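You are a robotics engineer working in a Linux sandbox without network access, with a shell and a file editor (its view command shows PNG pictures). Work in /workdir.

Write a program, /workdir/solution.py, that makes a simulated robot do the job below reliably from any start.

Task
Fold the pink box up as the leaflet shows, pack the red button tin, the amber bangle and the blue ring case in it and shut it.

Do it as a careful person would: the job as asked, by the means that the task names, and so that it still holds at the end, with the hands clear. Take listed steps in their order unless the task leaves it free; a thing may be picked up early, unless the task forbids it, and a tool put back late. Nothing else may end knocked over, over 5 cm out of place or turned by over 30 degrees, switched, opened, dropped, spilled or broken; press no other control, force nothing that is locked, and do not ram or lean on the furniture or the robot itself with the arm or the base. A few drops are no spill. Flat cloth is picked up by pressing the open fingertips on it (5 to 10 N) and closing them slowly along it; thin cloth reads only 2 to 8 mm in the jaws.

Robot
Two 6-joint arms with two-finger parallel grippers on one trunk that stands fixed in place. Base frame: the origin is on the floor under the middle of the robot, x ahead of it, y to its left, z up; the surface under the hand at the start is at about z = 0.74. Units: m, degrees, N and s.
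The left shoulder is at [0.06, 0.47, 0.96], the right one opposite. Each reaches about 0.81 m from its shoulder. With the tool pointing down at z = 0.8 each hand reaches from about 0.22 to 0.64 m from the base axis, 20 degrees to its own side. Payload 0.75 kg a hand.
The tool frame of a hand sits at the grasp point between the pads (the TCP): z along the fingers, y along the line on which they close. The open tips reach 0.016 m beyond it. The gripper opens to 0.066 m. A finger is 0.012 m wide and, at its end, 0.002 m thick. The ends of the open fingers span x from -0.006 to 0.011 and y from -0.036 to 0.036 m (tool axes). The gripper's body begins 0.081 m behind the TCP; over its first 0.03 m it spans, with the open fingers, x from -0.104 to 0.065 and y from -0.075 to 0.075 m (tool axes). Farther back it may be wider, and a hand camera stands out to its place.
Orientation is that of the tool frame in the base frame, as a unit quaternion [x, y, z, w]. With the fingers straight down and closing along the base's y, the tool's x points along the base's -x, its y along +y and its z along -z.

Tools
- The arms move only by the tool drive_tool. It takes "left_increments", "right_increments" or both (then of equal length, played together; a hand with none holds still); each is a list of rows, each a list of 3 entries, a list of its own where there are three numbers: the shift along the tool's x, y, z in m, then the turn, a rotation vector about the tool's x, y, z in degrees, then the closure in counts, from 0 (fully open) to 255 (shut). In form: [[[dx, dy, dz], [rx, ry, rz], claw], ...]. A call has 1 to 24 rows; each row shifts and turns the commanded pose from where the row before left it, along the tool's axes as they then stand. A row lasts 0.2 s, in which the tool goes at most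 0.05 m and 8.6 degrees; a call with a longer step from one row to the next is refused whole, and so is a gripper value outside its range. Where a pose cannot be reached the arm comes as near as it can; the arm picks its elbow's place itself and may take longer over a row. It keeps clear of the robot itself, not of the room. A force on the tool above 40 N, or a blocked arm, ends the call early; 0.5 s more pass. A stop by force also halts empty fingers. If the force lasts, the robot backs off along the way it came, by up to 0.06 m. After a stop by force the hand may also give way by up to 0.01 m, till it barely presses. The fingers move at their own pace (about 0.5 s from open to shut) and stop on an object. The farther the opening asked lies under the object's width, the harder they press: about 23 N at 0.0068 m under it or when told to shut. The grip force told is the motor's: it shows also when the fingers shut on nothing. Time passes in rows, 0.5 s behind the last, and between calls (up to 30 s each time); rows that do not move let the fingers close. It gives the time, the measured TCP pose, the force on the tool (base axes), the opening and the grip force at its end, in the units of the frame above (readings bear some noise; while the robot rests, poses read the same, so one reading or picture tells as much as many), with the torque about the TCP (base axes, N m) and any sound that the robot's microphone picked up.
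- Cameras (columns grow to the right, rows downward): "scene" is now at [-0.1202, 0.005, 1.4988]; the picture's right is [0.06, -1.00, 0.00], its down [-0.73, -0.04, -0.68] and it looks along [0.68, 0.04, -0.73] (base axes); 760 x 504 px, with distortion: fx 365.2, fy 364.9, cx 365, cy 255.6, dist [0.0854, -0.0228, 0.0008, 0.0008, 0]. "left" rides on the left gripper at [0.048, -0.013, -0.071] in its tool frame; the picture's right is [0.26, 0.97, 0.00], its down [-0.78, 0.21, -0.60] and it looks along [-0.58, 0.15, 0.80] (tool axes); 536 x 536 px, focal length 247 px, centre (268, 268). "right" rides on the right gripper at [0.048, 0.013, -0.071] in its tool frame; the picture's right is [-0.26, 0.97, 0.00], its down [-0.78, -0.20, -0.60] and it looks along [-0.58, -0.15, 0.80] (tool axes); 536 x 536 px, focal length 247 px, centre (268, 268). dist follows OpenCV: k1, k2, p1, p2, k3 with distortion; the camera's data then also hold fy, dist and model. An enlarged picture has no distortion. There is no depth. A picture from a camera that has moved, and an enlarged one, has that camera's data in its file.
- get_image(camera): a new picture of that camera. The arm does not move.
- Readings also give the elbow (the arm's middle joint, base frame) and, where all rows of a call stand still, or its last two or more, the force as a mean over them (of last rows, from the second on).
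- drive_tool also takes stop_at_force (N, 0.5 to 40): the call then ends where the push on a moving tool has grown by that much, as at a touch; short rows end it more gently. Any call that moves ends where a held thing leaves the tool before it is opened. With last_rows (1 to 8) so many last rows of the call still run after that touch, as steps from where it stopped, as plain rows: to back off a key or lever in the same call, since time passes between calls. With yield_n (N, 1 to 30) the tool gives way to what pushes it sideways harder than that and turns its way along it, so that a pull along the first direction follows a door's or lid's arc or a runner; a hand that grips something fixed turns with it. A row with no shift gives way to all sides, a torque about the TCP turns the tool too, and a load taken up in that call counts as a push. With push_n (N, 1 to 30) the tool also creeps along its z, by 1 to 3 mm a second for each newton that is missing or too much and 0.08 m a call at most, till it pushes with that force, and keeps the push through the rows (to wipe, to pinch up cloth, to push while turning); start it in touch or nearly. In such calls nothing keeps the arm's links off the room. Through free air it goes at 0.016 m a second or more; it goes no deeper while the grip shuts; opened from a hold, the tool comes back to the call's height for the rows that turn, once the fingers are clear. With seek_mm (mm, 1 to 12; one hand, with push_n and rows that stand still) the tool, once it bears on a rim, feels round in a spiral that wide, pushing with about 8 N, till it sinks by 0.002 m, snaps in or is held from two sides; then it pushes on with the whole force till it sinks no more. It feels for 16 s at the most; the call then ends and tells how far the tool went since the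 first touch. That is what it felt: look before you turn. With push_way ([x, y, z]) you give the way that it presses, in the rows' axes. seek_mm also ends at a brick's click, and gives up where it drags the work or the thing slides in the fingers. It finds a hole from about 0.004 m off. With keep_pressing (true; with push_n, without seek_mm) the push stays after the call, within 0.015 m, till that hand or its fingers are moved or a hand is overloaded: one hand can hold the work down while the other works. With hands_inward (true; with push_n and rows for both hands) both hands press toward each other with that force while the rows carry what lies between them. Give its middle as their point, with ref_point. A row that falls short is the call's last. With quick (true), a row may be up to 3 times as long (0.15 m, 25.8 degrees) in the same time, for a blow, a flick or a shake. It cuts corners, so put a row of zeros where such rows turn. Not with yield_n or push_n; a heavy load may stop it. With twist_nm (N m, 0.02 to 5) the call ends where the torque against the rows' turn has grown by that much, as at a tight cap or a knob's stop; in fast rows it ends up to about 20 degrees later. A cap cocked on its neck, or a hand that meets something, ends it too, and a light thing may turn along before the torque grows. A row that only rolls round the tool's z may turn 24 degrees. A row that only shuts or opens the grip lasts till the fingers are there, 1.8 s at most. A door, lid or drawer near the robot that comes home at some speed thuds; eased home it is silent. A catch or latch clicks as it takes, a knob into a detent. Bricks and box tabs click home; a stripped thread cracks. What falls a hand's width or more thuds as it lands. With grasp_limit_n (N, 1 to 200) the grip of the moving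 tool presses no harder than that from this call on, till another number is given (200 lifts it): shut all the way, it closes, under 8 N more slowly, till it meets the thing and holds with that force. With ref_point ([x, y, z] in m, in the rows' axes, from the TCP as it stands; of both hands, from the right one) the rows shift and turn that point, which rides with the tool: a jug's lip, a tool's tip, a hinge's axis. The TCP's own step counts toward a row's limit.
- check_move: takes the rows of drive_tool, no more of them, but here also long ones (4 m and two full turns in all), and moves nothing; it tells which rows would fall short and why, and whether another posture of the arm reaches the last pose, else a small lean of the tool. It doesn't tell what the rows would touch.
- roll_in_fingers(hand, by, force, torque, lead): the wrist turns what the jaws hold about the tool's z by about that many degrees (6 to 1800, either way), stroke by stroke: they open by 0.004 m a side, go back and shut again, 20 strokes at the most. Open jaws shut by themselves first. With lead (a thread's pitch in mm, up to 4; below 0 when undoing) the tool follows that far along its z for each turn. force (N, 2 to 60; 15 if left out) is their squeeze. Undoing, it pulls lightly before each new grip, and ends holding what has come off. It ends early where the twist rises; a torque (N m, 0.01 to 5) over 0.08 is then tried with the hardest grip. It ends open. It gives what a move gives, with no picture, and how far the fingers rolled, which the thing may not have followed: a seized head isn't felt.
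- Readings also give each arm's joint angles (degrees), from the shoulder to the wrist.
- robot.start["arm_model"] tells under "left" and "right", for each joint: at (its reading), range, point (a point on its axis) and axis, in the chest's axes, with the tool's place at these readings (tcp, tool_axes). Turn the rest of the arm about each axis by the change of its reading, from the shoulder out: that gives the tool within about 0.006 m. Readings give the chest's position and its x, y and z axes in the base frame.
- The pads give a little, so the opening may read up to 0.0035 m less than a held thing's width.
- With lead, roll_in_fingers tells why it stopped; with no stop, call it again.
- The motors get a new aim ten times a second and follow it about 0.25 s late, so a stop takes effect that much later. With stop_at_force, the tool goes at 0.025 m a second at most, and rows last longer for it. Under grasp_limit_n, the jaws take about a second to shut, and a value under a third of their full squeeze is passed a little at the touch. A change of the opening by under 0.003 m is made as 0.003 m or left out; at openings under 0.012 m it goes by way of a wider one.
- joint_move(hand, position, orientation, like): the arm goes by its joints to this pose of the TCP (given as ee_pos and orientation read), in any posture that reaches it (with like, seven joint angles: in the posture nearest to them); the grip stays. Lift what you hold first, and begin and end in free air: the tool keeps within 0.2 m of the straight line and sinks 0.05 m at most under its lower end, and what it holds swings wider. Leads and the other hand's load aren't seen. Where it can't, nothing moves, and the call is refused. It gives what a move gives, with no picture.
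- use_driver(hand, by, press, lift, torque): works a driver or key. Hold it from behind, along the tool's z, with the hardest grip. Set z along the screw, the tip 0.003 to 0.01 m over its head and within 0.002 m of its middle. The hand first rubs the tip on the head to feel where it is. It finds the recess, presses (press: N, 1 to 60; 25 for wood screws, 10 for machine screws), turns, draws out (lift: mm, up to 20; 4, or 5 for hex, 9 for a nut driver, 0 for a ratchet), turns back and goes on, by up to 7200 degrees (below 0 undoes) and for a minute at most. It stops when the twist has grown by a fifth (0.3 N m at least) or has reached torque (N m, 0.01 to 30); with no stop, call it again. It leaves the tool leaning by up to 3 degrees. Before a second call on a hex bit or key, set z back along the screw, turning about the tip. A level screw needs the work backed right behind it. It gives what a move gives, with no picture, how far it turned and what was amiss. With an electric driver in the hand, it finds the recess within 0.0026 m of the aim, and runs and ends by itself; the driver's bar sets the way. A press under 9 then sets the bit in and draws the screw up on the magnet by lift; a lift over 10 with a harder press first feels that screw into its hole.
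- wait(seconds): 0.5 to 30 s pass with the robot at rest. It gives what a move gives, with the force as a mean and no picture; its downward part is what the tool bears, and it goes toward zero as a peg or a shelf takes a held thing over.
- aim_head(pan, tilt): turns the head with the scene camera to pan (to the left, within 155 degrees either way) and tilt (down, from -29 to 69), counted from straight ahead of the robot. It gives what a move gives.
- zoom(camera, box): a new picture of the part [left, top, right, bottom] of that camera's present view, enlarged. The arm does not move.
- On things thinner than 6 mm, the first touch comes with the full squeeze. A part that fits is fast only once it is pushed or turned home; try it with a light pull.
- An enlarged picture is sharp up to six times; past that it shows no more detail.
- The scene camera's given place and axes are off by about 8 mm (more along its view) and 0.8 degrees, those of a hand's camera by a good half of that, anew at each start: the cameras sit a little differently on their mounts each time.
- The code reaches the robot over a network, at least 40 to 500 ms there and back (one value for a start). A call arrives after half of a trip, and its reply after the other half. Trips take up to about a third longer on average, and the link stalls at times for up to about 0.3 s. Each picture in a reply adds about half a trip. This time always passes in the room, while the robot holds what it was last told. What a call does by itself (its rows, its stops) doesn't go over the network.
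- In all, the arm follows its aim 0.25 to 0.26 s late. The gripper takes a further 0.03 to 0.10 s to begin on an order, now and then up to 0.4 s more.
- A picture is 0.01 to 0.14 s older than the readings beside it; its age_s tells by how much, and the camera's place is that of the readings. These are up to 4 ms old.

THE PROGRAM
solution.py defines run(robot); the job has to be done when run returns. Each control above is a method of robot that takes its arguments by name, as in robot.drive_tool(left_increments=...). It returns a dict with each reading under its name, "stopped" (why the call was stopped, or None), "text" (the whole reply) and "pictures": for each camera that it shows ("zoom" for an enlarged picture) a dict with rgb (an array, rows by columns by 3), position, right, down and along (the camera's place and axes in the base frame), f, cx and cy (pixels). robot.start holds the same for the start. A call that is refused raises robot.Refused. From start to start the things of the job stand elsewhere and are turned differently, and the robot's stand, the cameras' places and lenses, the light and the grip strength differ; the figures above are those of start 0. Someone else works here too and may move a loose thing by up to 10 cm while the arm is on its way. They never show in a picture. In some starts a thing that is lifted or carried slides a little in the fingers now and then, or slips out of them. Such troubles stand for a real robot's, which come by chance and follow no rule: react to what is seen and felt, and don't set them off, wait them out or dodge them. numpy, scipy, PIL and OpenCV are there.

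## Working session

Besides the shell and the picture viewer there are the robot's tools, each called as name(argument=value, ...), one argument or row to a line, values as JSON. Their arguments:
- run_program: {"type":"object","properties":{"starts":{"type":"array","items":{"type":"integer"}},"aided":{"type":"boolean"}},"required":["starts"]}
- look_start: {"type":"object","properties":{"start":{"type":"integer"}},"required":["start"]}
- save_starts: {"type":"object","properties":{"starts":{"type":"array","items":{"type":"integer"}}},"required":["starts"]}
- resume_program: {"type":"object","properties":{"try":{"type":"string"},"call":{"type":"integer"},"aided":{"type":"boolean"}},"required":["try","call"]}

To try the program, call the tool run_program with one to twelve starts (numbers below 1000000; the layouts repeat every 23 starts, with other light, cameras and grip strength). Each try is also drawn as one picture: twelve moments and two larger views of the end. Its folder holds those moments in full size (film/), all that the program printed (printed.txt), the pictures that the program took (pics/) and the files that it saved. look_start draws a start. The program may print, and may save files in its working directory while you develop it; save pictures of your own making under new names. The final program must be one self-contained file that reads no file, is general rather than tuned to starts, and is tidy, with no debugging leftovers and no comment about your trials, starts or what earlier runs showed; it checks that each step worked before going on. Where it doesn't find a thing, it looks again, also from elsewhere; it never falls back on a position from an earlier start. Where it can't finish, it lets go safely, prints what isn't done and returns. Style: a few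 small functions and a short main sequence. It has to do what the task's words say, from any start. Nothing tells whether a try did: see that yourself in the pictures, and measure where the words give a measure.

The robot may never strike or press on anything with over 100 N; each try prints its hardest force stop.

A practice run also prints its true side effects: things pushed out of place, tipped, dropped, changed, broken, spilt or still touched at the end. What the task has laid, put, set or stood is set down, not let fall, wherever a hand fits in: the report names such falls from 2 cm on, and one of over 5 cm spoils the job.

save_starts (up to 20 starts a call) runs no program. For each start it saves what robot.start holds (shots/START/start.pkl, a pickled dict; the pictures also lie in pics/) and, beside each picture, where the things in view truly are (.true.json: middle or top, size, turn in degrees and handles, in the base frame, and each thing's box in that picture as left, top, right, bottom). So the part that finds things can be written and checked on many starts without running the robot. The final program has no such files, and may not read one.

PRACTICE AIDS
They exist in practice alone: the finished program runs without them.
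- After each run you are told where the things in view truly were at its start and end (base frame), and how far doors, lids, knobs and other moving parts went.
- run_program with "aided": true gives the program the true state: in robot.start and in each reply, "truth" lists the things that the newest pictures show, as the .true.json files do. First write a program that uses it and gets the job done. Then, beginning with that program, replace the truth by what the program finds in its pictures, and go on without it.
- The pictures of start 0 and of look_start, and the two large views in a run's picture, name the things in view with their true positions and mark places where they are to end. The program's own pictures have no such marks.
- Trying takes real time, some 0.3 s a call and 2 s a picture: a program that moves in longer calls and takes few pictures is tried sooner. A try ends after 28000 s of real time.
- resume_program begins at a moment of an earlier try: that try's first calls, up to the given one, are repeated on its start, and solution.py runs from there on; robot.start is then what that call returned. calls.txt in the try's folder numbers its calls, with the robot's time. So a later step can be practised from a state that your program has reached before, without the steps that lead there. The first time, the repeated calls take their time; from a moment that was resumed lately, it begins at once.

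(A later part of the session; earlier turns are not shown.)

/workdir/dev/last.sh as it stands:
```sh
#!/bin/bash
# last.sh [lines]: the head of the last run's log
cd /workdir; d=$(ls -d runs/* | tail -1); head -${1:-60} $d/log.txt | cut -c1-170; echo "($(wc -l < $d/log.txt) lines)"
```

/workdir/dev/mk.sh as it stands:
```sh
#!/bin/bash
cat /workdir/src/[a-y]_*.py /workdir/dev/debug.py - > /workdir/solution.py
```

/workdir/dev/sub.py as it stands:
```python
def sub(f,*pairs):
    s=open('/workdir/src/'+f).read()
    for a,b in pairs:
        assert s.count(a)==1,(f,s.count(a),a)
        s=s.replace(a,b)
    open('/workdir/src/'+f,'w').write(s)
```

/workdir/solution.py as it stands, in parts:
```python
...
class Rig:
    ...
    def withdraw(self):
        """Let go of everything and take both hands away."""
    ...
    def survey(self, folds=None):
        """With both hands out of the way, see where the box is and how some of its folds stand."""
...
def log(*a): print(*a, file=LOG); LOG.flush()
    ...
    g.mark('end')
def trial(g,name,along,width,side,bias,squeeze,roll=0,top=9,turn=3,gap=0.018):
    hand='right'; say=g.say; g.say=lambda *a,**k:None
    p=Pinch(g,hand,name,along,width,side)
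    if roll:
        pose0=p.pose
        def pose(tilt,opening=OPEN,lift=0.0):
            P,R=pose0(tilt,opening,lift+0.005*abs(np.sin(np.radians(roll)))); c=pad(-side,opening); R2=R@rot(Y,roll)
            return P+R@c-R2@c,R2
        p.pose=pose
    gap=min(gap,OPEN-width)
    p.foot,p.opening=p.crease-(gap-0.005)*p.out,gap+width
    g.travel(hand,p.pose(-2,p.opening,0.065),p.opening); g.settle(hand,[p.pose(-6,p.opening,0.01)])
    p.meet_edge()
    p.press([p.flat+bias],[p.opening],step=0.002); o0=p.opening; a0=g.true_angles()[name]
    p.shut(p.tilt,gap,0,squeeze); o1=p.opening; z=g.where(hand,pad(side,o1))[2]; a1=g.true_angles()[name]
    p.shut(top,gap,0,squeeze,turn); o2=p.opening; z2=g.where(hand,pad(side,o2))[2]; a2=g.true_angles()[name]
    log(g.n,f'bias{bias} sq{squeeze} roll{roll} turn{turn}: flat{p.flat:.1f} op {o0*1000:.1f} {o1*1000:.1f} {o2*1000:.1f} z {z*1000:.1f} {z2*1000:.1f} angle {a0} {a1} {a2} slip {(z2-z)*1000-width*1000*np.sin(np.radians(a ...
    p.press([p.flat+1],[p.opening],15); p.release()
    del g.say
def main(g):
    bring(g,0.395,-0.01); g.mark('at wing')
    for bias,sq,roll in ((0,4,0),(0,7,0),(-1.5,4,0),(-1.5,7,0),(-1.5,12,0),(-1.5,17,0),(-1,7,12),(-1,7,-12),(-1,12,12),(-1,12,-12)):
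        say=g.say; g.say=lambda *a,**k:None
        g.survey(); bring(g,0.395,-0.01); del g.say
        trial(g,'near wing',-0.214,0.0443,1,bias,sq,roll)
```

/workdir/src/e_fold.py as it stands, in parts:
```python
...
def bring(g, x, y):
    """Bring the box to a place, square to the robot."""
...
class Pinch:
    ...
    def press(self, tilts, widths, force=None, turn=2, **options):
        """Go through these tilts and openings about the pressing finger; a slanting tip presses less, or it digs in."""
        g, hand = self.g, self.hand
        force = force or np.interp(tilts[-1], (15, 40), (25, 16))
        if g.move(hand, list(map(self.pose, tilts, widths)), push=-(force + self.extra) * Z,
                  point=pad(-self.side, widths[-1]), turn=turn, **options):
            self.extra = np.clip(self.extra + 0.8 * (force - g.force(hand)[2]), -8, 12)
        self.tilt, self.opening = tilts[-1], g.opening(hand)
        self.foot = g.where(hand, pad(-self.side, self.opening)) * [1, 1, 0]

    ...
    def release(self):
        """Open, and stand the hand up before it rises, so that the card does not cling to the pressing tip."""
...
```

resume_program(
  try="072_start0",
  call=501,
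  aided=true,
)

```text
start 0: the program ran to its end; ended at 1358 s after 74 calls; force stops 1, the hardest at 44 N; side effects: none; picture: runs/073_start0/film.png
truly, at the start (base frame, m): pink box middle [0.363, -0.201, 0.741], turned -179.0 degrees; red button tin middle [0.335, 0.09, 0.749], turned -156.0 degrees; pink box inside top [0.363, -0.202, 0.742], turned -179.0 degrees; amber bangle middle [0.491, 0.152, 0.749], turned -136.0 degrees; blue ring case middle [0.355, 0.227, 0.752], turned 24.0 degrees; pink box front wall middle [0.362, -0.099, 0.741], turned to -0.0 degrees (shut 90.0, open 0.0); pink box wall top middle [0.361, -0.069, 0.741], turned to -0.0 degrees (shut 90.0, open 0.0); pink box right front ear middle [0.249, -0.1, 0.741], turned to -0.0 degrees (shut 90.0, open 0.0); pink box inner wall middle [0.361, -0.041, 0.741], turned to -0.0 degrees (shut 90.0, open 0.0); pink box right side middle [0.251, -0.202, 0.741], turned to -0.0 degrees (shut 90.0, open 0.0); pink box left front ear middle [0.474, -0.097, 0.741], turned to -0.0 degrees (shut 90.0, open 0.0); pink box left side middle [0.476, -0.199, 0.741], turned to -0.0 degrees (shut 90.0, open 0.0); pink box back wall middle [0.365, -0.303, 0.741], turned to -0.0 degrees (shut 90.0, open 0.0); pink box right back ear middle [0.253, -0.304, 0.741], turned to 0.0 degrees (shut 90.0, open 0.0); pink box left back ear middle [0.477, -0.3, 0.741], turned to 0.0 degrees (shut 90.0, open 0.0); pink box lid middle [0.366, -0.4, 0.741], turned to 0.0 degrees (shut 90.0, open 0.0)
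truly, at the end (base frame, m): pink box middle [0.401, -0.011, 0.741], turned -180.0 degrees; red button tin middle [0.523, 0.292, 0.749], turned -156.0 degrees; pink box inside top [0.401, -0.013, 0.743], turned -180.0 degrees; amber bangle middle [0.481, 0.193, 0.749], turned -140.0 degrees; blue ring case middle [0.355, 0.227, 0.752], turned 24.0 degrees; pink box right lid wing middle [0.3, -0.215, 0.741], turned to 0.0 degrees (shut 90.0, open 0.0); pink box lid middle [0.402, -0.211, 0.741], turned to 0.0 degrees (shut 90.0, open 0.0); pink box lid flap middle [0.403, -0.304, 0.741], turned to 0.1 degrees (shut 90.0, open 0.0); pink box right back ear middle [0.344, -0.087, 0.768], turned to 84.7 degrees (shut 90.0, open 0.0); pink box back wall middle [0.402, -0.113, 0.741], turned to -0.0 degrees (shut 90.0, open 0.0); pink box left lid wing middle [0.505, -0.213, 0.741], turned to 0.2 degrees (shut 90.0, open 0.0); pink box left back ear middle [0.46, -0.086, 0.768], turned to 85.5 degrees (shut 90.0, open 0.0); pink box right side middle [0.314, -0.012, 0.768], turned to 89.4 degrees (shut 90.0, open 0.0); small folded orange t-shirt middle [0.34, 0.385, 0.771], turned -89.0 degrees; small folded blue t-shirt middle [0.343, 0.389, 0.75], turned -91.0 degrees; pink box left side middle [0.488, -0.011, 0.768], turned to 89.0 degrees (shut 90.0, open 0.0)
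truly, parts that move: pink box front wall turns from 90 (shut) to 0 (open) degrees: -0 at the start, -1.8 to 90.6 on the way, 89.5 at the end; pink box wall top turns from 90 (shut) to 0 (open) degrees: -0 at the start, -0.1 to 100.4 on the way, 82.4 at the end; pink box right front ear turns from 90 (shut) to 0 (open) degrees: -0 at the start, -27.9 to 149.7 on the way, 89.6 at the end; pink box inner wall turns from 90 (shut) to 0 (open) degrees: -0 at the start, -0 to 107.7 on the way, 96.7 at the end; pink box right side turns from 90 (shut) to 0 (open) degrees: -0 at the start, -0 to 148.3 on the way, 89.4 at the end; pink box left front ear turns from 90 (shut) to 0 (open) degrees: -0 at the start, -15 to 149.9 on the way, 89.6 at the end; pink box left side turns from 90 (shut) to 0 (open) degrees: -0 at the start, -0 to 143.2 on the way, 89 at the end; pink box back wall turns from 90 (shut) to 0 (open) degrees: -0 at the start, -0.9 to 0.5 on the way, -0 at the end
```

```bash
cd /workdir && dev/last.sh
```

```text
502 measured 384 0.94 0.000  at[ 329 -106    1]  box[ 2 -1  1]-1 
511 measured 460 0.97 0.000  at[395 -14   0]  box[ 4 -1  1]-0 
== mark at wing call 511 t 1221.0
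523 bias0 sq4 roll0 turn3: flat-2.8 op 60.9 60.2 52.2 z -0.8 9.9 angle 0.3 0.2 0.4 slip 10.5
550 bias0 sq7 roll0 turn3: flat-2.1 op 63.3 60.5 48.6 z -0.4 9.3 angle 0.2 0.0 0.1 slip 9.7
   STOP 575 stopped in row 4 (right hand): the force on the tool passed its limit at 44 N (the readings are from after the
 945, in press
    if g.move(hand, list(map(self.pose, tilts, widths)), push=-(force + self.extra) * Z,
       ~~~~~~^^^^^^^^^^^^^^^^^^^^^^^^^^^^^^^^^^^^^^^^^^^^^^^^^^^^^^^^^^^^^^^^^^^^^^^^^^^
              point=pad(-self.side, widths[-1]), turn=turn, **options):
              ^^^^^^^^^^^^^^^^^^^^^^^^^^^^^^^^^^^^^^^^^^^^^^^^^^^^^^^^
  File "solution.py", line 704, in move
    return self.drive({hand: self.plan(hand, poses, push, point, step, turn, openings)}, **options)
           ~~~~~~~~~~^^^^^^^^^^^^^^^^^^^^^^^^^^^^^^^^^^^^^^^^^^^^^^^^^^^^^^^^^^^^^^^^^^^^^^^^^^^^^^
  File "solution.py", line 693, in drive
    raise Trouble("an arm met something")
<run_path>.Trouble: an arm met something

== mark end call 575 t 1358.3
(19 lines)
```

```bash
cd /workdir && cp runs/073_start0/state_511.pkl dev/state.pkl; python3 - <<'E'
exec(open('/workdir/dev/sub.py').read())
sub('e_fold.py',('(15, 40), (25, 16))','(15, 40), (21, 16))'),('-8, 12)','-8, 8)'))
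s=open('/workdir/solution.py').read(); t=s[s.index('def trial('):s.index('def main(g)')]
t=t.replace("p.press([p.flat+1],[p.opening],15); p.release()\n    del g.say","p.extra=0; p.press([p.flat+1],[p.opening],12); p.release()")
t=t.replace("say=g.say; g.say=lambda *a,**k:None","pass")
open('/workdir/dev/trial.py','w').write(t+'''
def trials(g,name,place,along,width,side,combos):
    g.say=lambda *a,**k:None
    for c in combos:
        g.survey(); bring(g,*place)
        try: trial(g,name,along,width,side,*c)
        except Trouble as e: log(c,e,traceback.format_exc().split('in trial')[-1][:90]); g.withdraw()
    del g.say
''')
E
(cat dev/trial.py; cat <<'E'
def main(g):
    trials(g,'near wing',(0.395,-0.01),-0.214,0.0443,1,((-1.5,4,0),(-1.5,7,0),(-1.5,12,0),(-1.5,17,0),(-1,7,12),(-1,7,-12),(-1,12,12),(-1,12,-12)))
E
) | dev/mk.sh
```

```text
(no output)
```

resume_program(
  try="073_start0",
  call=511,
  aided=true,
)

```text
start 0: the program ran to its end; ended at 1547 s after 157 calls; force stops 0; side effects: none; picture: runs/074_start0/film.png
truly, at the start (base frame, m): pink box middle [0.363, -0.201, 0.741], turned -179.0 degrees; red button tin middle [0.335, 0.09, 0.749], turned -156.0 degrees; pink box inside top [0.363, -0.202, 0.742], turned -179.0 degrees; amber bangle middle [0.491, 0.152, 0.749], turned -136.0 degrees; blue ring case middle [0.355, 0.227, 0.752], turned 24.0 degrees; pink box front wall middle [0.362, -0.099, 0.741], turned to -0.0 degrees (shut 90.0, open 0.0); pink box wall top middle [0.361, -0.069, 0.741], turned to -0.0 degrees (shut 90.0, open 0.0); pink box right front ear middle [0.249, -0.1, 0.741], turned to -0.0 degrees (shut 90.0, open 0.0); pink box inner wall middle [0.361, -0.041, 0.741], turned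 to -0.0 degrees (shut 90.0, open 0.0); pink box right side middle [0.251, -0.202, 0.741], turned to -0.0 degrees (shut 90.0, open 0.0); pink box left front ear middle [0.474, -0.097, 0.741], turned to -0.0 degrees (shut 90.0, open 0.0); pink box left side middle [0.476, -0.199, 0.741], turned to -0.0 degrees (shut 90.0, open 0.0); pink box back wall middle [0.365, -0.303, 0.741], turned to -0.0 degrees (shut 90.0, open 0.0); pink box right back ear middle [0.253, -0.304, 0.741], turned to 0.0 degrees (shut 90.0, open 0.0); pink box left back ear middle [0.477, -0.3, 0.741], turned to 0.0 degrees (shut 90.0, open 0.0); pink box lid middle [0.366, -0.4, 0.741], turned to 0.0 degrees (shut 90.0, open 0.0)
truly, at the end (base frame, m): pink box middle [0.398, -0.013, 0.741], turned -177.0 degrees; red button tin middle [0.523, 0.292, 0.749], turned -156.0 degrees; pink box inside top [0.398, -0.015, 0.743], turned -177.0 degrees; amber bangle middle [0.481, 0.193, 0.749], turned -140.0 degrees; blue ring case middle [0.355, 0.227, 0.752], turned 24.0 degrees; pink box right lid wing middle [0.306, -0.221, 0.741], turned to 0.4 degrees (shut 90.0, open 0.0); pink box lid middle [0.408, -0.212, 0.741], turned to 0.0 degrees (shut 90.0, open 0.0); pink box lid flap middle [0.413, -0.305, 0.741], turned to 0.1 degrees (shut 90.0, open 0.0); pink box right back ear middle [0.344, -0.091, 0.768], turned to 84.7 degrees (shut 90.0, open 0.0); pink box back wall middle [0.403, -0.115, 0.741], turned to -0.0 degrees (shut 90.0, open 0.0); pink box right side middle [0.311, -0.017, 0.768], turned to 89.2 degrees (shut 90.0, open 0.0); pink box left back ear middle [0.46, -0.085, 0.768], turned to 85.5 degrees (shut 90.0, open 0.0); pink box left lid wing middle [0.51, -0.211, 0.741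], turned to 0.2 degrees (shut 90.0, open 0.0); small folded orange t-shirt middle [0.34, 0.385, 0.771], turned -89.0 degrees; small folded blue t-shirt middle [0.343, 0.389, 0.75], turned -91.0 degrees; pink box left side middle [0.484, -0.009, 0.768], turned to 89.0 degrees (shut 90.0, open 0.0)
truly, parts that move: pink box front wall turns from 90 (shut) to 0 (open) degrees: -0 at the start, -0 to 89.5 on the way, 89.5 at the end; pink box wall top turns from 90 (shut) to 0 (open) degrees: -0 at the start, -0 to 82.4 on the way, 82.4 at the end; pink box right front ear turns from 90 (shut) to 0 (open) degrees: -0 at the start, -0 to 89.6 on the way, 89.6 at the end; pink box inner wall turns from 90 (shut) to 0 (open) degrees: -0 at the start, -0 to 96.7 on the way, 96.7 at the end; pink box right side turns from 90 (shut) to 0 (open) degrees: -0 at the start, -0 to 89.2 on the way, 89.2 at the end; pink box left front ear turns from 90 (shut) to 0 (open) degrees: -0 at the start, -0 to -0 on the way, -0 at the end; pink box left side turns from 90 (shut) to 0 (open) degrees: -0 at the start, -0 to 89 on the way, 89 at the end; pink box back wall turns from 90 (shut) to 0 (open) degrees: -0 at the start, -0.1 to 0.3 on the way, -0 at the end
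```

```bash
cd /workdir && dev/last.sh; grep -h " b[0-9-]" runs/05[1-5]_*/log.txt | cut -c1-100 | head -24
```

```text
522 bias-1.5 sq4 roll0 turn3: flat-2.6 op 61.2 47.9 44.4 z -0.9 8.6 angle 0.3 0.3 11.9 slip 0.6
540 bias-1.5 sq7 roll0 turn3: flat-2.4 op 61.6 50.8 49.7 z -0.9 9.9 angle 1.0 1.0 13.4 slip 1.2
559 bias-1.5 sq12 roll0 turn3: flat-2.7 op 61.2 48.6 42.7 z -0.7 8.7 angle 1.1 1.1 12.8 slip 0.5
585 bias-1.5 sq17 roll0 turn3: flat-2.5 op 61.6 48.6 41.6 z -0.8 8.9 angle 0.1 0.1 12.5 slip 0.2
601 bias-1 sq7 roll12 turn3: flat-2.0 op 60.9 57.4 46.5 z 0.0 9.6 angle -0.0 0.0 0.0 slip 9.6
618 bias-1 sq7 roll-12 turn3: flat-2.3 op 63.0 57.4 47.6 z 0.7 10.3 angle 0.1 0.1 0.1 slip 9.6
645 bias-1 sq12 roll12 turn3: flat-1.5 op 61.9 59.8 57.0 z 0.3 11.6 angle 0.0 0.0 14.8 slip 0.0
664 bias-1 sq12 roll-12 turn3: flat-2.7 op 60.5 51.8 50.4 z 0.8 11.0 angle 1.1 1.1 14.0 slip 0.4
== mark end call 668 t 1547.2
(9 lines)
348  b-2.9  r [ 130.5 -214.5   -1.5] F[ 1.  1. 16.] op62/3  box[-2  0  1]0 
349  b10.0  r [ 118.5 -214.2    9.7] F[-3.  0. 12.] op49/1  box[-1  0  1]0 
361  b-3.0  r [ 130.5 -214.1   -1.2] F[ 2. -1. 13.] op62/6  box[-2  1  1]0 
362  b10.0  r [ 118.9 -214.     9.8] F[-1. -0. 14.] op49/0  box[0 1 1]1 
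373  b-3.2  r [ 128.1 -213.9   -1.5] F[ 2.  1. 15.] op58/12  box[-2  0  1]0 
374  b10.0  r [ 115.7 -214.     9.2] F[-1.  0.  9.] op44/0  box[0 0 1]0 
386  b-3.1  r [ 128.5 -214.4   -1.1] F[ 4.  2. 12.] op60/12  box[-3  1  1]0 
387  b10.0  r [ 118.6 -214.1   10. ] F[-1.  1.  9.] op49/0  box[-2  1  1]0 
399  b-3.4  r [ 130.2 -214.6   -1.5] F[ 4.  2. 12.] op60/5  box[-2  1  1]0 
400  b10.0  r [ 118.5 -214.1    9.3] F[-2.  0. 12.] op46/2  box[-1  1  1]1 
411  b-3.2  r [ 130.5 -214.9   -1.1] F[ 3.  1. 13.] op61/7  box[-3  1  1]1 
412  b10.0  r [ 120.4 -214.4   10.1] F[-3.  0.  9.] op50/0  box[-2  1  1]1 
424  b-2.9  r [ 127.5 -215.1   -1.2] F[-1.  0. 16.] op60/6  box[-3  1  1]0 
425  b10.0  r [ 115.7 -215.1    9.7] F[-2.  0.  5.] op47/1  box[-1  1  1]0 
452  b-1.5  r [-128.9 -214.6   -0.2] F[-5. -2. 22.] op64/5  box[-5  1  1]0 
453  b10.0  r [-118.2 -214.6   10. ] F[ 1. -2. 16.] op53/0  box[-6  1  1]0 
465  b-2.9  r [-130.6 -215.7   -1.1] F[-7. -2. 25.] op56/5  box[-4  1  1]-1 
466  b10.0  r [-128.6 -216.    10.3] F[-3. -3. 18.] op55/6 nW=15 box[-5  1  1]-1 
468  b20.7  r [-124.9 -216.1   19.4] F[-6. -3. 20.] op54/6 nW=27 box[-5  1  1]-1 
469  b32.2  r [-119.2 -216.3   28.2] F[-7. -4. 23.] op52/5 nW=41 box[-5  1  1]-1 
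470  b46.0  r [-109.6 -216.6   36.4] F[-9. -5. 28.] op50/5 nW=57 box[-5  1  1]-1 
481  b-0.7  r [-121.8 -219.4    0.8] F[5. 4. 8.] op53/2  box[-7  0  1]0 
482  b10.0  r [-111.8 -220.1    8.1] F[ 2. -1. 12.] op41/4 nW=59 box[-8  0  1]0 
511  b-2.6  r [   0.8 -319.4   -1.1] F[-3. -5. 21.] op59/4  box[-4 -2  1]0 
```

```bash
cd /workdir && for r in 052 053 054 055; do echo $r; grep -h -A1 " b-[0-9]" runs/${r}_*/log.txt | grep -v "^--" | cut -c1-92 | head -12; done
```

```text
052
545  b-3.3  r [ 130.8 -214.4   -1.3] F[ 5.  3. 11.] op61/4  box[-2  0  1]0 
546  b-2.0  r [ 130.9 -214.4   -0.5] F[-1.  1. 14.] op61/4  box[-2  0  1]0 
547  b-1.0  r [ 130.8 -214.8    0.3] F[ 0.  0. 14.] op61/4 fW=2.7 box[-2  0  1]0 
548  b0.0   r [ 130.9 -214.5    1.8] F[ 2.  2. 14.] op60/4 fW=4.7 box[-2  0  1]0 
564  b-3.7  r [ 130.3 -214.5   -1.6] F[ 1.  1. 22.] op63/4  box[-3  0  1]1 
565  b-2.0  r [ 130.3 -214.4   -0.8] F[-1.  1. 20.] op63/4  box[-3  0  1]1 
566  b-1.0  r [ 130.4 -214.5    0.8] F[ 0.  2. 21.] op63/4 fW=4.1 box[-3  0  1]1 
567  b0.0   r [ 130.3 -214.5    1.7] F[ 1.  1. 21.] op62/3 fW=5.1 box[-3  0  1]1 
583  b-2.9  r [ 125.7 -214.5   -1.4] F[-2.  0. 24.] op59/5  box[-4  1  1]0 
584  b-2.0  r [ 125.6 -214.5   -0.5] F[-1. -1. 22.] op59/9  box[-4  1  1]0 
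585  b-1.0  r [ 125.6 -214.5    0.5] F[ 0.  0. 22.] op59/9 fW=3.0 box[-4  1  1]0 
586  b0.0   r [ 125.4 -214.4    1.5] F[-0.  1. 20.] op59/10 fW=4.2 box[-4  1  1]0 
053
621  b-3.1  r [ 129.5 -214.5   -1.6] F[ 1.  2. 31.] op62/6  box[-2  0  1]0 
622  b10.0  r [ 127.2 -214.5   12.3] F[ 7.  3. 12.] op61/7 fW=18 box[-2  0  1]0 
634  b-2.1  r [ 124.9 -215.3   -0.7] F[ 2.  3. 16.] op63/9 fW=6.6 box[-4  1  1]0 
635  b10.0  r [ 121.3 -216.4   12.3] F[ 5.  4. 11.] op60/5 fW=23 box[-4  1  1]-1 
646  b-1.6  r [ 126.9 -216.2    0.3] F[ 4.  4. 15.] op64/5 fW=10 box[-4  1  1]0 
647  b10.0  r [ 123.  -217.    12.4] F[ 6.  2. 10.] op62/6 fW=26 box[-4  1  1]0 
658  b-1.2  r [ 124.5 -216.4    0.5] F[ 2.  2. 15.] op62/8 fW=12 box[-4  1  1]0 
659  b10.0  r [ 120.7 -217.2   11.9] F[ 6.  5. 10.] op60/6 fW=28 box[-4  0  1]-1 
670  b-0.9  r [ 124.6 -216.7    0.5] F[ 1.  2. 17.] op62/8 fW=14 box[-4  1  1]0 
671  b10.0  r [ 116.3 -219.4   10.5] F[4. 2. 6.] op51/3 fW=24 box[-6  1  1]-2 
054
621  b-3.4  r [ 130.2 -214.3   -1.6] F[-2.  2. 21.] op62/5  box[-3  0  1]0 
622  b10.0  r [ 127.5 -214.1   11.6] F[ 4.  2. 16.] op59/8 fW=17 box[-3  0  1]0 
635  b-0.7  r [ 123.9 -215.5    0.5] F[-0.  1. 22.] op61/6 fW=16 box[-4  1  1]0 
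636  b10.0  r [ 121.2 -215.5   11.4] F[ 2.  1. 16.] op59/5 fW=32 box[-4  1  1]0 
648  b-0.7  r [ 121.2 -216.2    0.2] F[-5. -1. 22.] op60/9  box[-4  1  1]0 
649  b10.0  r [ 117.  -216.1   11.3] F[ 2.  1. 17.] op56/8 fW=42 box[-4  1  1]0 
662  b-0.7  r [ 113.5 -216.3    0.5] F[-4. -1. 24.] op56/5 fW=43 box[-3 -7  1]0 
664 wiped   r [  63.1 -216.1    9. ] F[ 4. -0.  9.] op9/0 fW=126 box[-10  -4   1]-3 
675  b-0.7  r [  92.5 -217.6    0. ] F[-5.  0. 25.] op56/4  box[-24   3   1]-6 
677 wiped   r [  48.7 -215.9   14.4] F[ 4.  1. 12.] op16/0 fW=113 box[-24   2   1]-6 
055
621  b-3.4  r [ 130.3 -214.1   -1.6] F[ 1.  2. 21.] op61/8  box[-2  0  1]0 
   q [ 29.  42.  87.   2.  53. -65.] plan-q [-0.1  0.3 -0.5  0.8  1.3 -0.2] cmd-q [-0.5  2. 
```

```bash
cd /workdir && ls && wc -l src/*.py dev/*.py && cat src/a_geometry.py src/d_rig.py
```

```text
dev
pics
runs
shots
solution.py
src
start0
  261 src/a_geometry.py
  224 src/b_vision.py
   78 src/c_belief.py
  261 src/d_rig.py
  268 src/e_fold.py
  114 src/f_front.py
   93 src/g_lid.py
  138 src/h_things.py
   35 src/i_main.py
   54 dev/debug.py
   26 dev/env.py
   37 dev/fitgeo.py
   28 dev/geo.py
   19 dev/kin.py
   17 dev/mont.py
   19 dev/rect.py
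   10 dev/refit.py
    6 dev/sub.py
   15 dev/t1.py
   12 dev/t10.py
    9 dev/t11.py
    9 dev/t12.py
   48 dev/t2.py
   12 dev/t3.py
    9 dev/t4.py
   19 dev/t5.py
   12 dev/t6.py
   11 dev/t7.py
   13 dev/t8.py
   17 dev/t9.py
   26 dev/trial.py
 1900 total
"""Fold the pink mailer box, pack the three things in it and shut it."""
from itertools import product
from typing import NamedTuple

import cv2
import numpy as np
from scipy.optimize import least_squares
from scipy.spatial import cKDTree
from scipy.spatial.transform import Rotation

# ---------------------------------------------------------------- geometry
# A pose is a pair (position, rotation matrix).

X, Y, Z = np.eye(3)
TABLE = 0.74
HANDS = ("left", "right")
OTHER = {"left": "right", "right": "left"}


def unit(v):
    v = np.asarray(v, float)
    return v / np.linalg.norm(v)


def expm(w):
    return cv2.Rodrigues(np.array(w, float))[0]


def logm(R):
    return Rotation.from_matrix(R).as_rotvec()


def rot(axis, degrees):
    return expm(unit(axis) * np.radians(degrees))


def comp(A, B):
    return A[0] + A[1] @ B[0], A[1] @ B[1]


def inv(A):
    return -A[1].T @ A[0], A[1].T


def put(A, points):
    return np.asarray(points, float) @ A[1].T + A[0]


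def nudge(A, x):
    """The pose shifted and turned by x along its own axes."""
    return comp(A, (x[:3], expm(x[3:6])))


def change(A, B):
    p, R = comp(inv(A), B)
    return np.r_[p, logm(R)]


def frame(z, y):
    z = unit(z)
    y = unit(np.asarray(y, float) - z * np.dot(y, z))
    return np.column_stack([np.cross(y, z), y, z])


def aim(lean, toward, closing):
    """Tool axes: leaning `lean` degrees, tips toward the azimuth `toward`; upright, y lies at the azimuth `closing`."""
    return rot(rot(Z, toward) @ -Y, lean) @ frame(-Z, rot(Z, closing) @ X)


def mm(*values):
    return np.array(values, float) / 1000


# ---------------------------------------------------------------- the arms

UPPER, FORE, WRIST = 0.3058, 0.3, 0.1998
LOW = np.array([-175, -104, 2, -125, 10, -175])
HIGH = np.array([175, 70, 178, 125, 126, 175])
STIFFNESS = np.array([63, 270, 220, 25, 45, 10])
SAG = np.array([0, 2.15, 1.85, 2.6, 0, 0])
TOOL_AXES = np.array([[0, 0, 1.0], [0, 1, 0], [-1, 0, 0]])
OPEN = 0.066


def shoulder(hand):
    return np.array([0.06, 0.47 if hand == "left" else -0.47, 0.96])


def chain(hand, q):
    """The joints' axes, a point on each, and the tool's pose."""
    s = 1 if hand == "right" else -1
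    links = (shoulder(hand), 0 * X, 0.0595 * X + 0.3 * Z, FORE * X, 0 * X, 0 * X)
    p, R, axes, points = np.zeros(3), np.eye(3), [], []
    for axis, link, angle in zip((s * Z, Y, Y, s * X, Y, s * X), links, q - np.array([0, 0, 90, 0, 0, 0])):
        p = p + R @ link
        axes.append(R @ axis)
        points.append(p)
        R = R @ expm(axis * np.radians(angle))
    return np.array(axes), np.array(points), (p + WRIST * R[:, 0], R @ TOOL_AXES)


def joints_for(hand, pose, like=None):
    """Elbow-up joint angles for a pose (nearest to `like`), and the reach that is left."""
    s = 1 if hand == "right" else -1
    w = pose[0] - WRIST * pose[1][:, 2] - shoulder(hand)
    heading, out, far = np.arctan2(w[1], w[0]), np.hypot(w[0], w[1]), np.linalg.norm(w)
    up = np.arctan2(w[2], out) + np.arccos(min(1, (UPPER**2 + far**2 - FORE**2) / (2 * UPPER * far)))
    fore = np.arctan2(w[2] - UPPER * np.sin(up), out - UPPER * np.cos(up))
    M = (expm(Z * heading) @ expm(-Y * fore)).T @ pose[1] @ TOOL_AXES.T
    q2 = 78.78 - np.degrees(up)
    options = []
    for k in (1, -1):
        wrist = np.degrees([s * np.arctan2(k * M[1, 0], -k * M[2, 0]), k * np.arccos(np.clip(M[0, 0], -1, 1)),
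                            s * np.arctan2(k * M[0, 1], k * M[0, 2])])
        q = np.r_[s * np.degrees(heading), q2, 90 - np.degrees(fore) - q2, wrist]
        options.append(q if like is None else like + (q - like + 180) % 360 - 180)
    q = options[0] if like is None else min(options, key=lambda q: np.abs(q - like).sum())
    return q, UPPER + FORE - far


def comfort(hand, poses):
    """How far the arm stays from the ends of its joints' ranges and of its reach along these poses, in degrees or mm."""
    q, spare = joints_for(hand, poses[0])[0], []
    for pose in poses:
        q, reach = joints_for(hand, pose, q)
        spare.append(min((q - LOW).min(), (HIGH - q).min(), 1000 * reach - 5))
    return min(spare)


def pad(side, opening=OPEN):
    """The end of one finger's gripping face, in the tool's frame."""
    return np.array([0.003, side * opening / 2, 0.016])


TIP = pad(0)


def finger(side, opening=OPEN, length=0.03):
    """The corners of a finger's wedge, from its end back."""
    return np.array([(x, side * y, 0.016 - b) for b in (0, length)
                     for x in (-0.0018 - 0.343 * b, 0.008 + 0.209 * b)
                     for y in (opening / 2 + 0.091 * b, opening / 2 + 0.0021 + 0.413 * b)])


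def lowest(axes, opening=OPEN):
    """The lowest corner of the fingers' ends, in the tool's frame, when the tool has these axes."""
    corners = np.vstack([finger(side, opening)[:4] for side in (1, -1)])
    heights = corners @ axes[2]
    return corners[heights < heights.min() + 1e-4].mean(0)


# ---------------------------------------------------------------- the blank
# Box frame: origin under the middle of the floor, y toward the front wall, x toward the far side.


def blank():
    """Each panel's parent, a point on its crease, its way out from there and its outline."""
    def strip(half):
        return half + [(-x, y) for x, y in half[::-1]]

    panels = {
        "floor": (None, (0, 0), (0, 0), strip([(86.3, -75.7), (86.3, 75.4)])),
        "front": ("floor", (0, 75.4), (0, 1), strip([(86.3, 75.4), (86.3, 127.9)])),
        "top": ("front", (0, 127.9), (0, 1), strip([(83.5, 127.9), (83.5, 133.8)])),
        "inner": ("top", (0, 133.8), (0, 1), strip([(83.3, 133.8), (80.4, 183.3), (65.6, 183.3), (62.2, 185.8),
                                                    (32.4, 185.8), (29.1, 183.3)])),
        "back": ("floor", (0, -75.7), (0, -1), strip([(86.3, -128.3), (86.3, -75.7)])),
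        "lid": ("back", (0, -128.3), (0, -1), strip([(82.3, -270.5), (82.3, -128.3)])),
        "flap": ("lid", (0, -270.5), (0, -1), strip([(65.7, -314.3), (77.3, -270.5)])),
    }
    wall = [(86.3, -72.7), (138.2, -72.7), (138.2, 72.7), (86.3, 72.7)]
    ear = [(88.8, 72.7), (136.3, 72.7), (136.3, 111.4), (126.3, 131.3), (88.8, 131.3)]
    wing = [(82.3, -264.2), (126.6, -246.7), (126.6, -182.7), (118.3, -166), (109.2, -151.7), (100.2, -141.7),
            (91.1, -135.5), (82.3, -133.7)]
    for s, side in ((1, "far"), (-1, "near")):
        panels[side] = ("floor", (s * 86.3, 0), (s, 0), [(s * x, y) for x, y in wall][::s])
        panels[side + " wing"] = ("lid", (s * 82.3, 0), (s, 0), [(s * x, y) for x, y in wing][::s])
        for e, end in ((1, " front ear"), (-1, " back ear")):
            panels[side + end] = (side, (0, e * 72.7), (0, e), [(s * x, e * y) for x, y in ear][::s * e])
    return {name: (parent, mm(*at, 0), np.array([*out, 0.0]), np.array([mm(*p, 0) for p in outline]))
            for name, (parent, at, out, outline) in panels.items()}


PANELS = blank()
CREASES = list(PANELS)[1:]


def panel_poses(angles):
    poses = {"floor": (0.001 * Z, np.eye(3))}
    for name in CREASES:
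        parent, at, out, _ = PANELS[name]
        R = expm(np.array([out[1], -out[0], 0]) * np.radians(angles.get(name, 0)))
        poses[name] = comp(poses[parent], (at - R @ at, R))
    return poses


def rim(outline, gap=0.003):
    """Points along an outline, and its direction at each."""
    points, ways = [], []
    for a, b in zip(outline, np.roll(outline, -1, 0)):
        n = int(np.linalg.norm(b - a) / gap)
        points += [a + (b - a) * (i + 0.5) / n for i in range(n)]
        ways += [unit(b - a)] * n
    return np.array(points), np.array(ways)


RIMS = {name: rim(panel[3]) for name, panel in PANELS.items()}


def cut_edge(name):
    """The points of a panel's rim that lie on no crease."""
    creases = [PANELS[other][1:3] for other in CREASES if name in (other, PANELS[other][0])]
    points = RIMS[name][0]
    return points[np.all([abs((points - at) @ out) > 1e-4 for at, out in creases], 0)]


CUTS = {name: cut_edge(name) for name in CREASES}


def card_points(angles):
    """Points along all the panels' rims, in the box frame."""
    return np.vstack([put(pose, RIMS[name][0]) for name, pose in panel_poses(angles).items()])


def hidden(eye, points, poses):
    """Which points lie behind a panel, seen from the eye."""
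    behind = np.zeros(len(points), bool)
    for name, pose in poses.items():
        e, p, outline = put(inv(pose), eye), put(inv(pose), points), PANELS[name][3][:, :2]
        t = e[2] / (e[2] - p[:, 2:] + 1e-12)
        hit = e[:2] + t * (p[:, :2] - e[:2])
        behind |= ((t > 0) & (t < 0.996) & (hit > outline.min(0)) & (hit < outline.max(0))).all(1)
    return behind


def standing(place):
    """The pose of something that stands on the table at (x, y, yaw)."""
    return np.array([place[0], place[1], TABLE]), expm(Z * place[2])


# ---------------------------------------------------------------- the things to pack


class Thing(NamedTuple):
    name: str
    hues: tuple
    corners: np.ndarray
    square: bool
    width: float  # between the jaws
    wide: float  # the opening that goes over it
    grip: np.ndarray  # where the fingertips go
    slot: np.ndarray  # its place in the box


def prism(radius, height, sides):
    return np.array([rot(Z, (i + 0.5) * 360 / sides) @ mm(radius, 0, z) for i in range(sides) for z in (0, height)])


THINGS = (Thing("amber bangle", (13, 38), prism(29, 18, 24), False, 0.004, 0.03, mm(0, 27, 6), mm(0, -32, 0)),
          Thing("red button tin", (-4, 12), prism(26, 19, 24), False, 0.052, OPEN, mm(0, 0, 6), mm(-43, 17, 0)),
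          Thing("blue ring case", (208, 242), prism(31, 24, 4), True, 0.045, OPEN, mm(0, 0, 7), mm(43, 20, 0)))
# ---------------------------------------------------------------- driving the robot


class Trouble(Exception):
    """A step did not work."""


def read_pose(readings, hand):
    return np.array(readings[hand + "_ee_pos"], float), Rotation.from_quat(readings[hand + "_orientation"]).as_matrix()


def between(A, B, t):
    return A[0] + t * (B[0] - A[0]), A[1] @ expm(t * logm(A[1].T @ B[1]))


def rows_through(way):
    """The way, a list of poses with their openings, cut into steps that a row may take."""
    rows = way[:1]
    for (last, _), (pose, opening) in zip(way, way[1:]):
        d = change(last, pose)
        n = int(np.ceil(max(np.linalg.norm(d[:3]) / 0.049, np.degrees(np.linalg.norm(d[3:])) / 8.5, 1e-9)))
        rows += [(between(last, pose, i / n), opening) for i in range(1, n + 1)]
    for i in range(len(rows) - 2, 0, -1):
        if abs(rows[i][1] - rows[i + 1][1]) < 0.0033:  # the gripper makes no smaller steps
            rows[i] = rows[i][0], rows[i + 1][1]
    return rows


def row(last, pose, opening):
    d = change(last, pose)
    return [d[:3].tolist(), np.degrees(d[3:]).tolist(), int(round(255 * (1 - np.clip(opening / OPEN, 0, 1))))]


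class Arm:
    """What one arm was last asked for: a true pose, a push and the tool's point that gives it."""

    def __init__(self, pose):
        self.pose, self.push, self.point, self.command = pose, np.zeros(3), TIP, pose
        self.q, self.drag, self.trim, self.opening = None, np.zeros(6), np.zeros(6), OPEN
        self.lost = False


class Rig:
    """The robot, driven in true poses of the base frame."""

    def __init__(self, robot):
        self.robot, self.readings, self.belief, self.clicks = robot, dict(robot.start), Belief(), 0
        self.scene = Picture(robot.start["pictures"]["scene"])
        self.arms = {hand: Arm(read_pose(self.readings, hand)) for hand in HANDS}
        for hand, arm in self.arms.items():
            picture = Picture(robot.start["pictures"][hand])
            self.belief.mount[hand] = find_mount(picture, comp(inv(arm.pose), picture.pose))
            self.anchor(hand)

    def call(self, control, **arguments):
        reply = getattr(self.robot, control)(**arguments)
        self.readings.update(reply)
        self.clicks += str(reply.get("heard")).count("click")
        return reply

    def joints(self, hand):
        told = np.delete(np.array(self.readings[hand + "_joint angles"], float), 2)
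        return joints_for(hand, read_pose(self.readings, hand), told)[0]

    def tool(self, hand):
        return self.belief.tool(hand, self.joints(hand))

    def force(self, hand):
        return np.array(self.readings[hand + "_force"], float)

    def opening(self, hand):
        return self.readings[hand + "_opening"]

    def restart(self, hand, command):
        arm = self.arms[hand]
        arm.command, arm.pose, arm.q = command, self.tool(hand), self.joints(hand)
        arm.push, arm.drag, arm.trim, arm.lost = np.zeros(3), np.zeros(6), np.zeros(6), False

    def anchor(self, hand):
        """Send the arm to where it is, so that its commanded pose is known."""
        p, R = read_pose(self.readings, hand)
        self.call("joint_move", hand=hand, position=p.tolist(), orientation=Rotation.from_matrix(R).as_quat().tolist())
        self.restart(hand, (p, R))

    def command(self, hand, pose, push, point):
        """The pose to command so that the tool comes to a true pose and its point pushes with that force."""
        arm = self.arms[hand]
        q = self.belief.joints(hand, pose, arm.q)
        axes, points, tool = chain(hand, q)
        levers = np.cross(axes, put(tool, point) - points)
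        q = q + np.degrees(levers @ push / STIFFNESS)
        arm.drag = np.clip(arm.drag + (q - arm.q) / 0.08, -1, 1)
        arm.trim = arm.trim * np.exp(-abs(q - arm.q) / 10)
        arm.q, arm.pose, arm.push, arm.point = q, pose, push, point
        load = np.clip(1 + push[2] / 20, 0.3, 1)
        friction = np.array([0.1, -1.6 * levers[1, 2] * load, 0.42 * load, 0.15, 0.18, 0.18])
        return chain(hand, q + arm.drag * friction + SAG * levers[:, 2] + arm.trim)[2]

    def plan(self, hand, poses, push=(0, 0, 0), point=TIP, step=0.025, turn=7.0, openings=None):
        """The commands through these poses; `push` is one force to end with, or one for each pose."""
        arm, way = self.arms[hand], []
        for i, (pose, force) in enumerate(zip(poses, np.broadcast_to(np.array(push, float), (len(poses), 3)))):
            pose = pose[0] + max(TABLE - 0.004 - put(pose, TIP)[2], 0) * Z, pose[1]
            start, before, d = arm.pose, arm.push, change(arm.pose, pose)
            width, wider = arm.opening, 0 if openings is None else openings[i] - arm.opening
            n = int(np.ceil(max(np.linalg.norm(d[:3]) / step, np.degrees(np.linalg.norm(d[3:])) / turn,
                                np.linalg.norm(force - before) / 4, abs(wider) / 0.0036, 1e-9)))
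            way += [(self.command(hand, between(start, pose, t), before + t * (force - before), point),
                     width + (t - 1 / n) * wider) for t in np.arange(1, n + 1) / n]
            arm.opening += wider
        return way

    def drive(self, ways, rest=1, **options):
        """Play each hand's commands and rest for some rows; tells whether a held thing stayed in the fingers."""
        ways = {hand: [(self.arms[hand].command, None)] + way for hand, way in ways.items()}
        ways = {hand: rows_through(way + [(way[-1][0], self.arms[hand].opening)] * rest) for hand, way in ways.items()}
        count = max(map(len, ways.values()))
        for hand, way in ways.items():
            way += [(way[-1][0], self.arms[hand].opening)] * (count - len(way))
        for i in range(0, count - 1, 24):
            rows = {hand + "_increments": [row(last, *now) for (last, _), now in zip(way[i:i + 24], way[i + 1:])]
                    for hand, way in ways.items()}
            reply = self.call("drive_tool", **options, **rows)
            if reply["stopped"]:
                for hand in HANDS:
                    self.restart(hand, read_pose(reply, hand))
                    self.arms[hand].lost = True
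                if "left the tool" in reply["stopped"]:
                    return False
                raise Trouble("an arm met something")
            for hand in ways:
                self.arms[hand].lost |= hand + " hand out of reach" in reply["text"]
        for hand, way in ways.items():
            self.arms[hand].command = way[-1][0]
        return True

    def move(self, hand, poses, opening=None, push=(0, 0, 0), point=TIP, step=0.025, turn=7.0, openings=None,
             **options):
        if opening is not None:
            self.arms[hand].opening = opening
        return self.drive({hand: self.plan(hand, poses, push, point, step, turn, openings)}, **options)

    def grip(self, hand, opening, **options):
        return self.move(hand, [], opening, **options)

    def shift(self, hand, by, opening=None, **options):
        p, R = self.arms[hand].pose
        return self.move(hand, [(p + by, R)], opening, **options)

    def travel(self, hand, pose, opening=None, height=0.11):
        """Rise, swing over by the joints and come down to a pose."""
        def raised(pose):
            return pose[0] + max(0, TABLE + height - put(pose, TIP)[2]) * Z, pose[1]

        arm = self.arms[hand]
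        if arm.lost:
            self.move(hand, [raised(arm.pose)])
            self.anchor(hand)
        start, end = raised(arm.pose), raised(pose)
        a, b = joints_for(hand, start, arm.q)[0], joints_for(hand, end)[0]
        way = [chain(hand, a + t * (b - a))[2] for t in np.linspace(0, 1, int(abs(b - a).max() / 7) + 2)]
        way = [(between(start, end, t)[0], R) for t, (_, R) in zip(np.linspace(0, 1, len(way)), way)]
        return self.move(hand, way + [pose], opening, step=0.04, turn=8.0, rest=2)

    def park(self, hand):
        pose = np.array([0.27, 0.36 if hand == "left" else -0.44, 1.0]), aim(0, 0, 90)
        if np.linalg.norm(change(self.arms[hand].pose, pose)) > 0.001:
            self.travel(hand, pose, OPEN)

    def withdraw(self):
        """Let go of everything and take both hands away."""
        for hand, arm in self.arms.items():
            if arm.pose[0][2] < TABLE + 0.2:
                self.move(hand, [self.tool(hand)], min(self.opening(hand) + 0.012, OPEN), grasp_limit_n=200, rest=3)
                self.shift(hand, -0.07 * arm.pose[1][:, 2])
        for hand in HANDS:
            self.park(hand)

    def settle(self, hand, poses, within=0.0008, point=TIP, **options):
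        """Go through poses in free air and take out what the soft joints leave at the last."""
        arm = self.arms[hand]
        self.move(hand, poses, rest=2, **options)
        for _ in range(3):
            if np.linalg.norm(put(arm.pose, point) - put(self.tool(hand), point)) < within:
                break
            arm.trim, arm.q = arm.trim + np.clip(0.7 * (arm.q - self.joints(hand)), -0.5, 0.5), self.joints(hand)
            self.move(hand, [arm.pose])

    def at(self, point, axes, of=TIP):
        """The tool pose that puts its point `of` on a point of the box frame, with axes given in that frame."""
        return comp(self.belief.box(), (np.asarray(point, float) - axes @ of, axes))

    def where(self, hand, point=TIP):
        """A point of the tool in the box frame."""
        return put(comp(inv(self.belief.box()), self.tool(hand)), point)

    def say(self, *a, **k):
        pass

    def picture(self, camera):
        return Picture(self.call("get_image", camera=camera)["pictures"][camera])

    def close_up(self, points):
        """An enlarged scene picture that holds these points."""
        p = self.scene.project(self.belief.camera("scene", self.scene), np.asarray(points))
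        size = np.array(self.scene.light.shape[::-1], float)
        half = size * np.clip((np.ptp(p, axis=0) / size).max() * 1.15, 1 / 6, 0.99) / 2
        middle = np.clip((p.min(0) + p.max(0)) / 2, half, size - half)
        return Picture(self.call("zoom", camera="scene", box=[*(middle - half), *(middle + half)])["pictures"]["zoom"])

    def wide_view(self):
        return self.close_up(PLAN[::25, ::25].reshape(-1, 3))

    def look(self, hand):
        """Update the belief from a hand camera's picture of the box."""
        return self.belief.update(hand, self.picture(hand), self.joints(hand), (50, 40, 30, 20, 12, 8, 5, 3, 3))

    def measure(self, folds):
        """Fit the box, and the folds given with their ranges, to a scene picture; tells whether it matches."""
        belief = self.belief
        swept = np.vstack([card_points({**belief.angles, **{name: ends[i] for name, ends in folds.items()}}) for i in (0, 1)])
        picture = self.close_up(put(belief.box(), swept))
        belief.doubt_box(0.01)
        for step, doubt, joint in ((6, 6, True), (2, 2, False)):
            for name in folds:
                choices = {fold: np.arange(folds[fold][0], folds[fold][1] + 1, step)
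                           for fold in folds if fold == name or joint and fold == PANELS[name][0]}
                for fold, angle in find_folds(picture, belief.view("scene", picture), belief.angles, choices).items():
                    belief.expect(fold, angle, doubt)
            agree = belief.update("scene", picture, reaches=(40, 30, 20, 12, 8, 5, 3, 3))
        seen, stray = card_match(picture, belief.view("scene", picture), belief.angles)
        self.say(f"measured {agree} {seen:.2f} {stray:.3f}", picture=picture)
        return agree >= 60 and seen > 0.5 and stray < 0.04

    def search(self):
        picture = self.wide_view()
        for _ in range(2):
            self.belief.x[Belief.BOX] = find_card(picture, self.belief.camera("scene", picture), self.belief.angles,
                                                  self.belief.place[:2])

    def survey(self, folds=None):
        """With both hands out of the way, see where the box is and how some of its folds stand."""
        for hand in HANDS:
            self.park(hand)
        for _ in range(3):
            if self.measure(folds or {}):
                return self.belief.angles
            self.search()
        raise Trouble("the box is not to be seen as it should be")

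    def until(self, done, action, failure, tries=3):
        """Do something, again if need be, until a check shows that it is done."""
        while not done():
            if not tries:
                raise Trouble(failure)
            tries -= 1
            try:
                action()
            except Trouble as trouble:
                self.say(f"TROUBLE {trouble}")
                self.withdraw()
```

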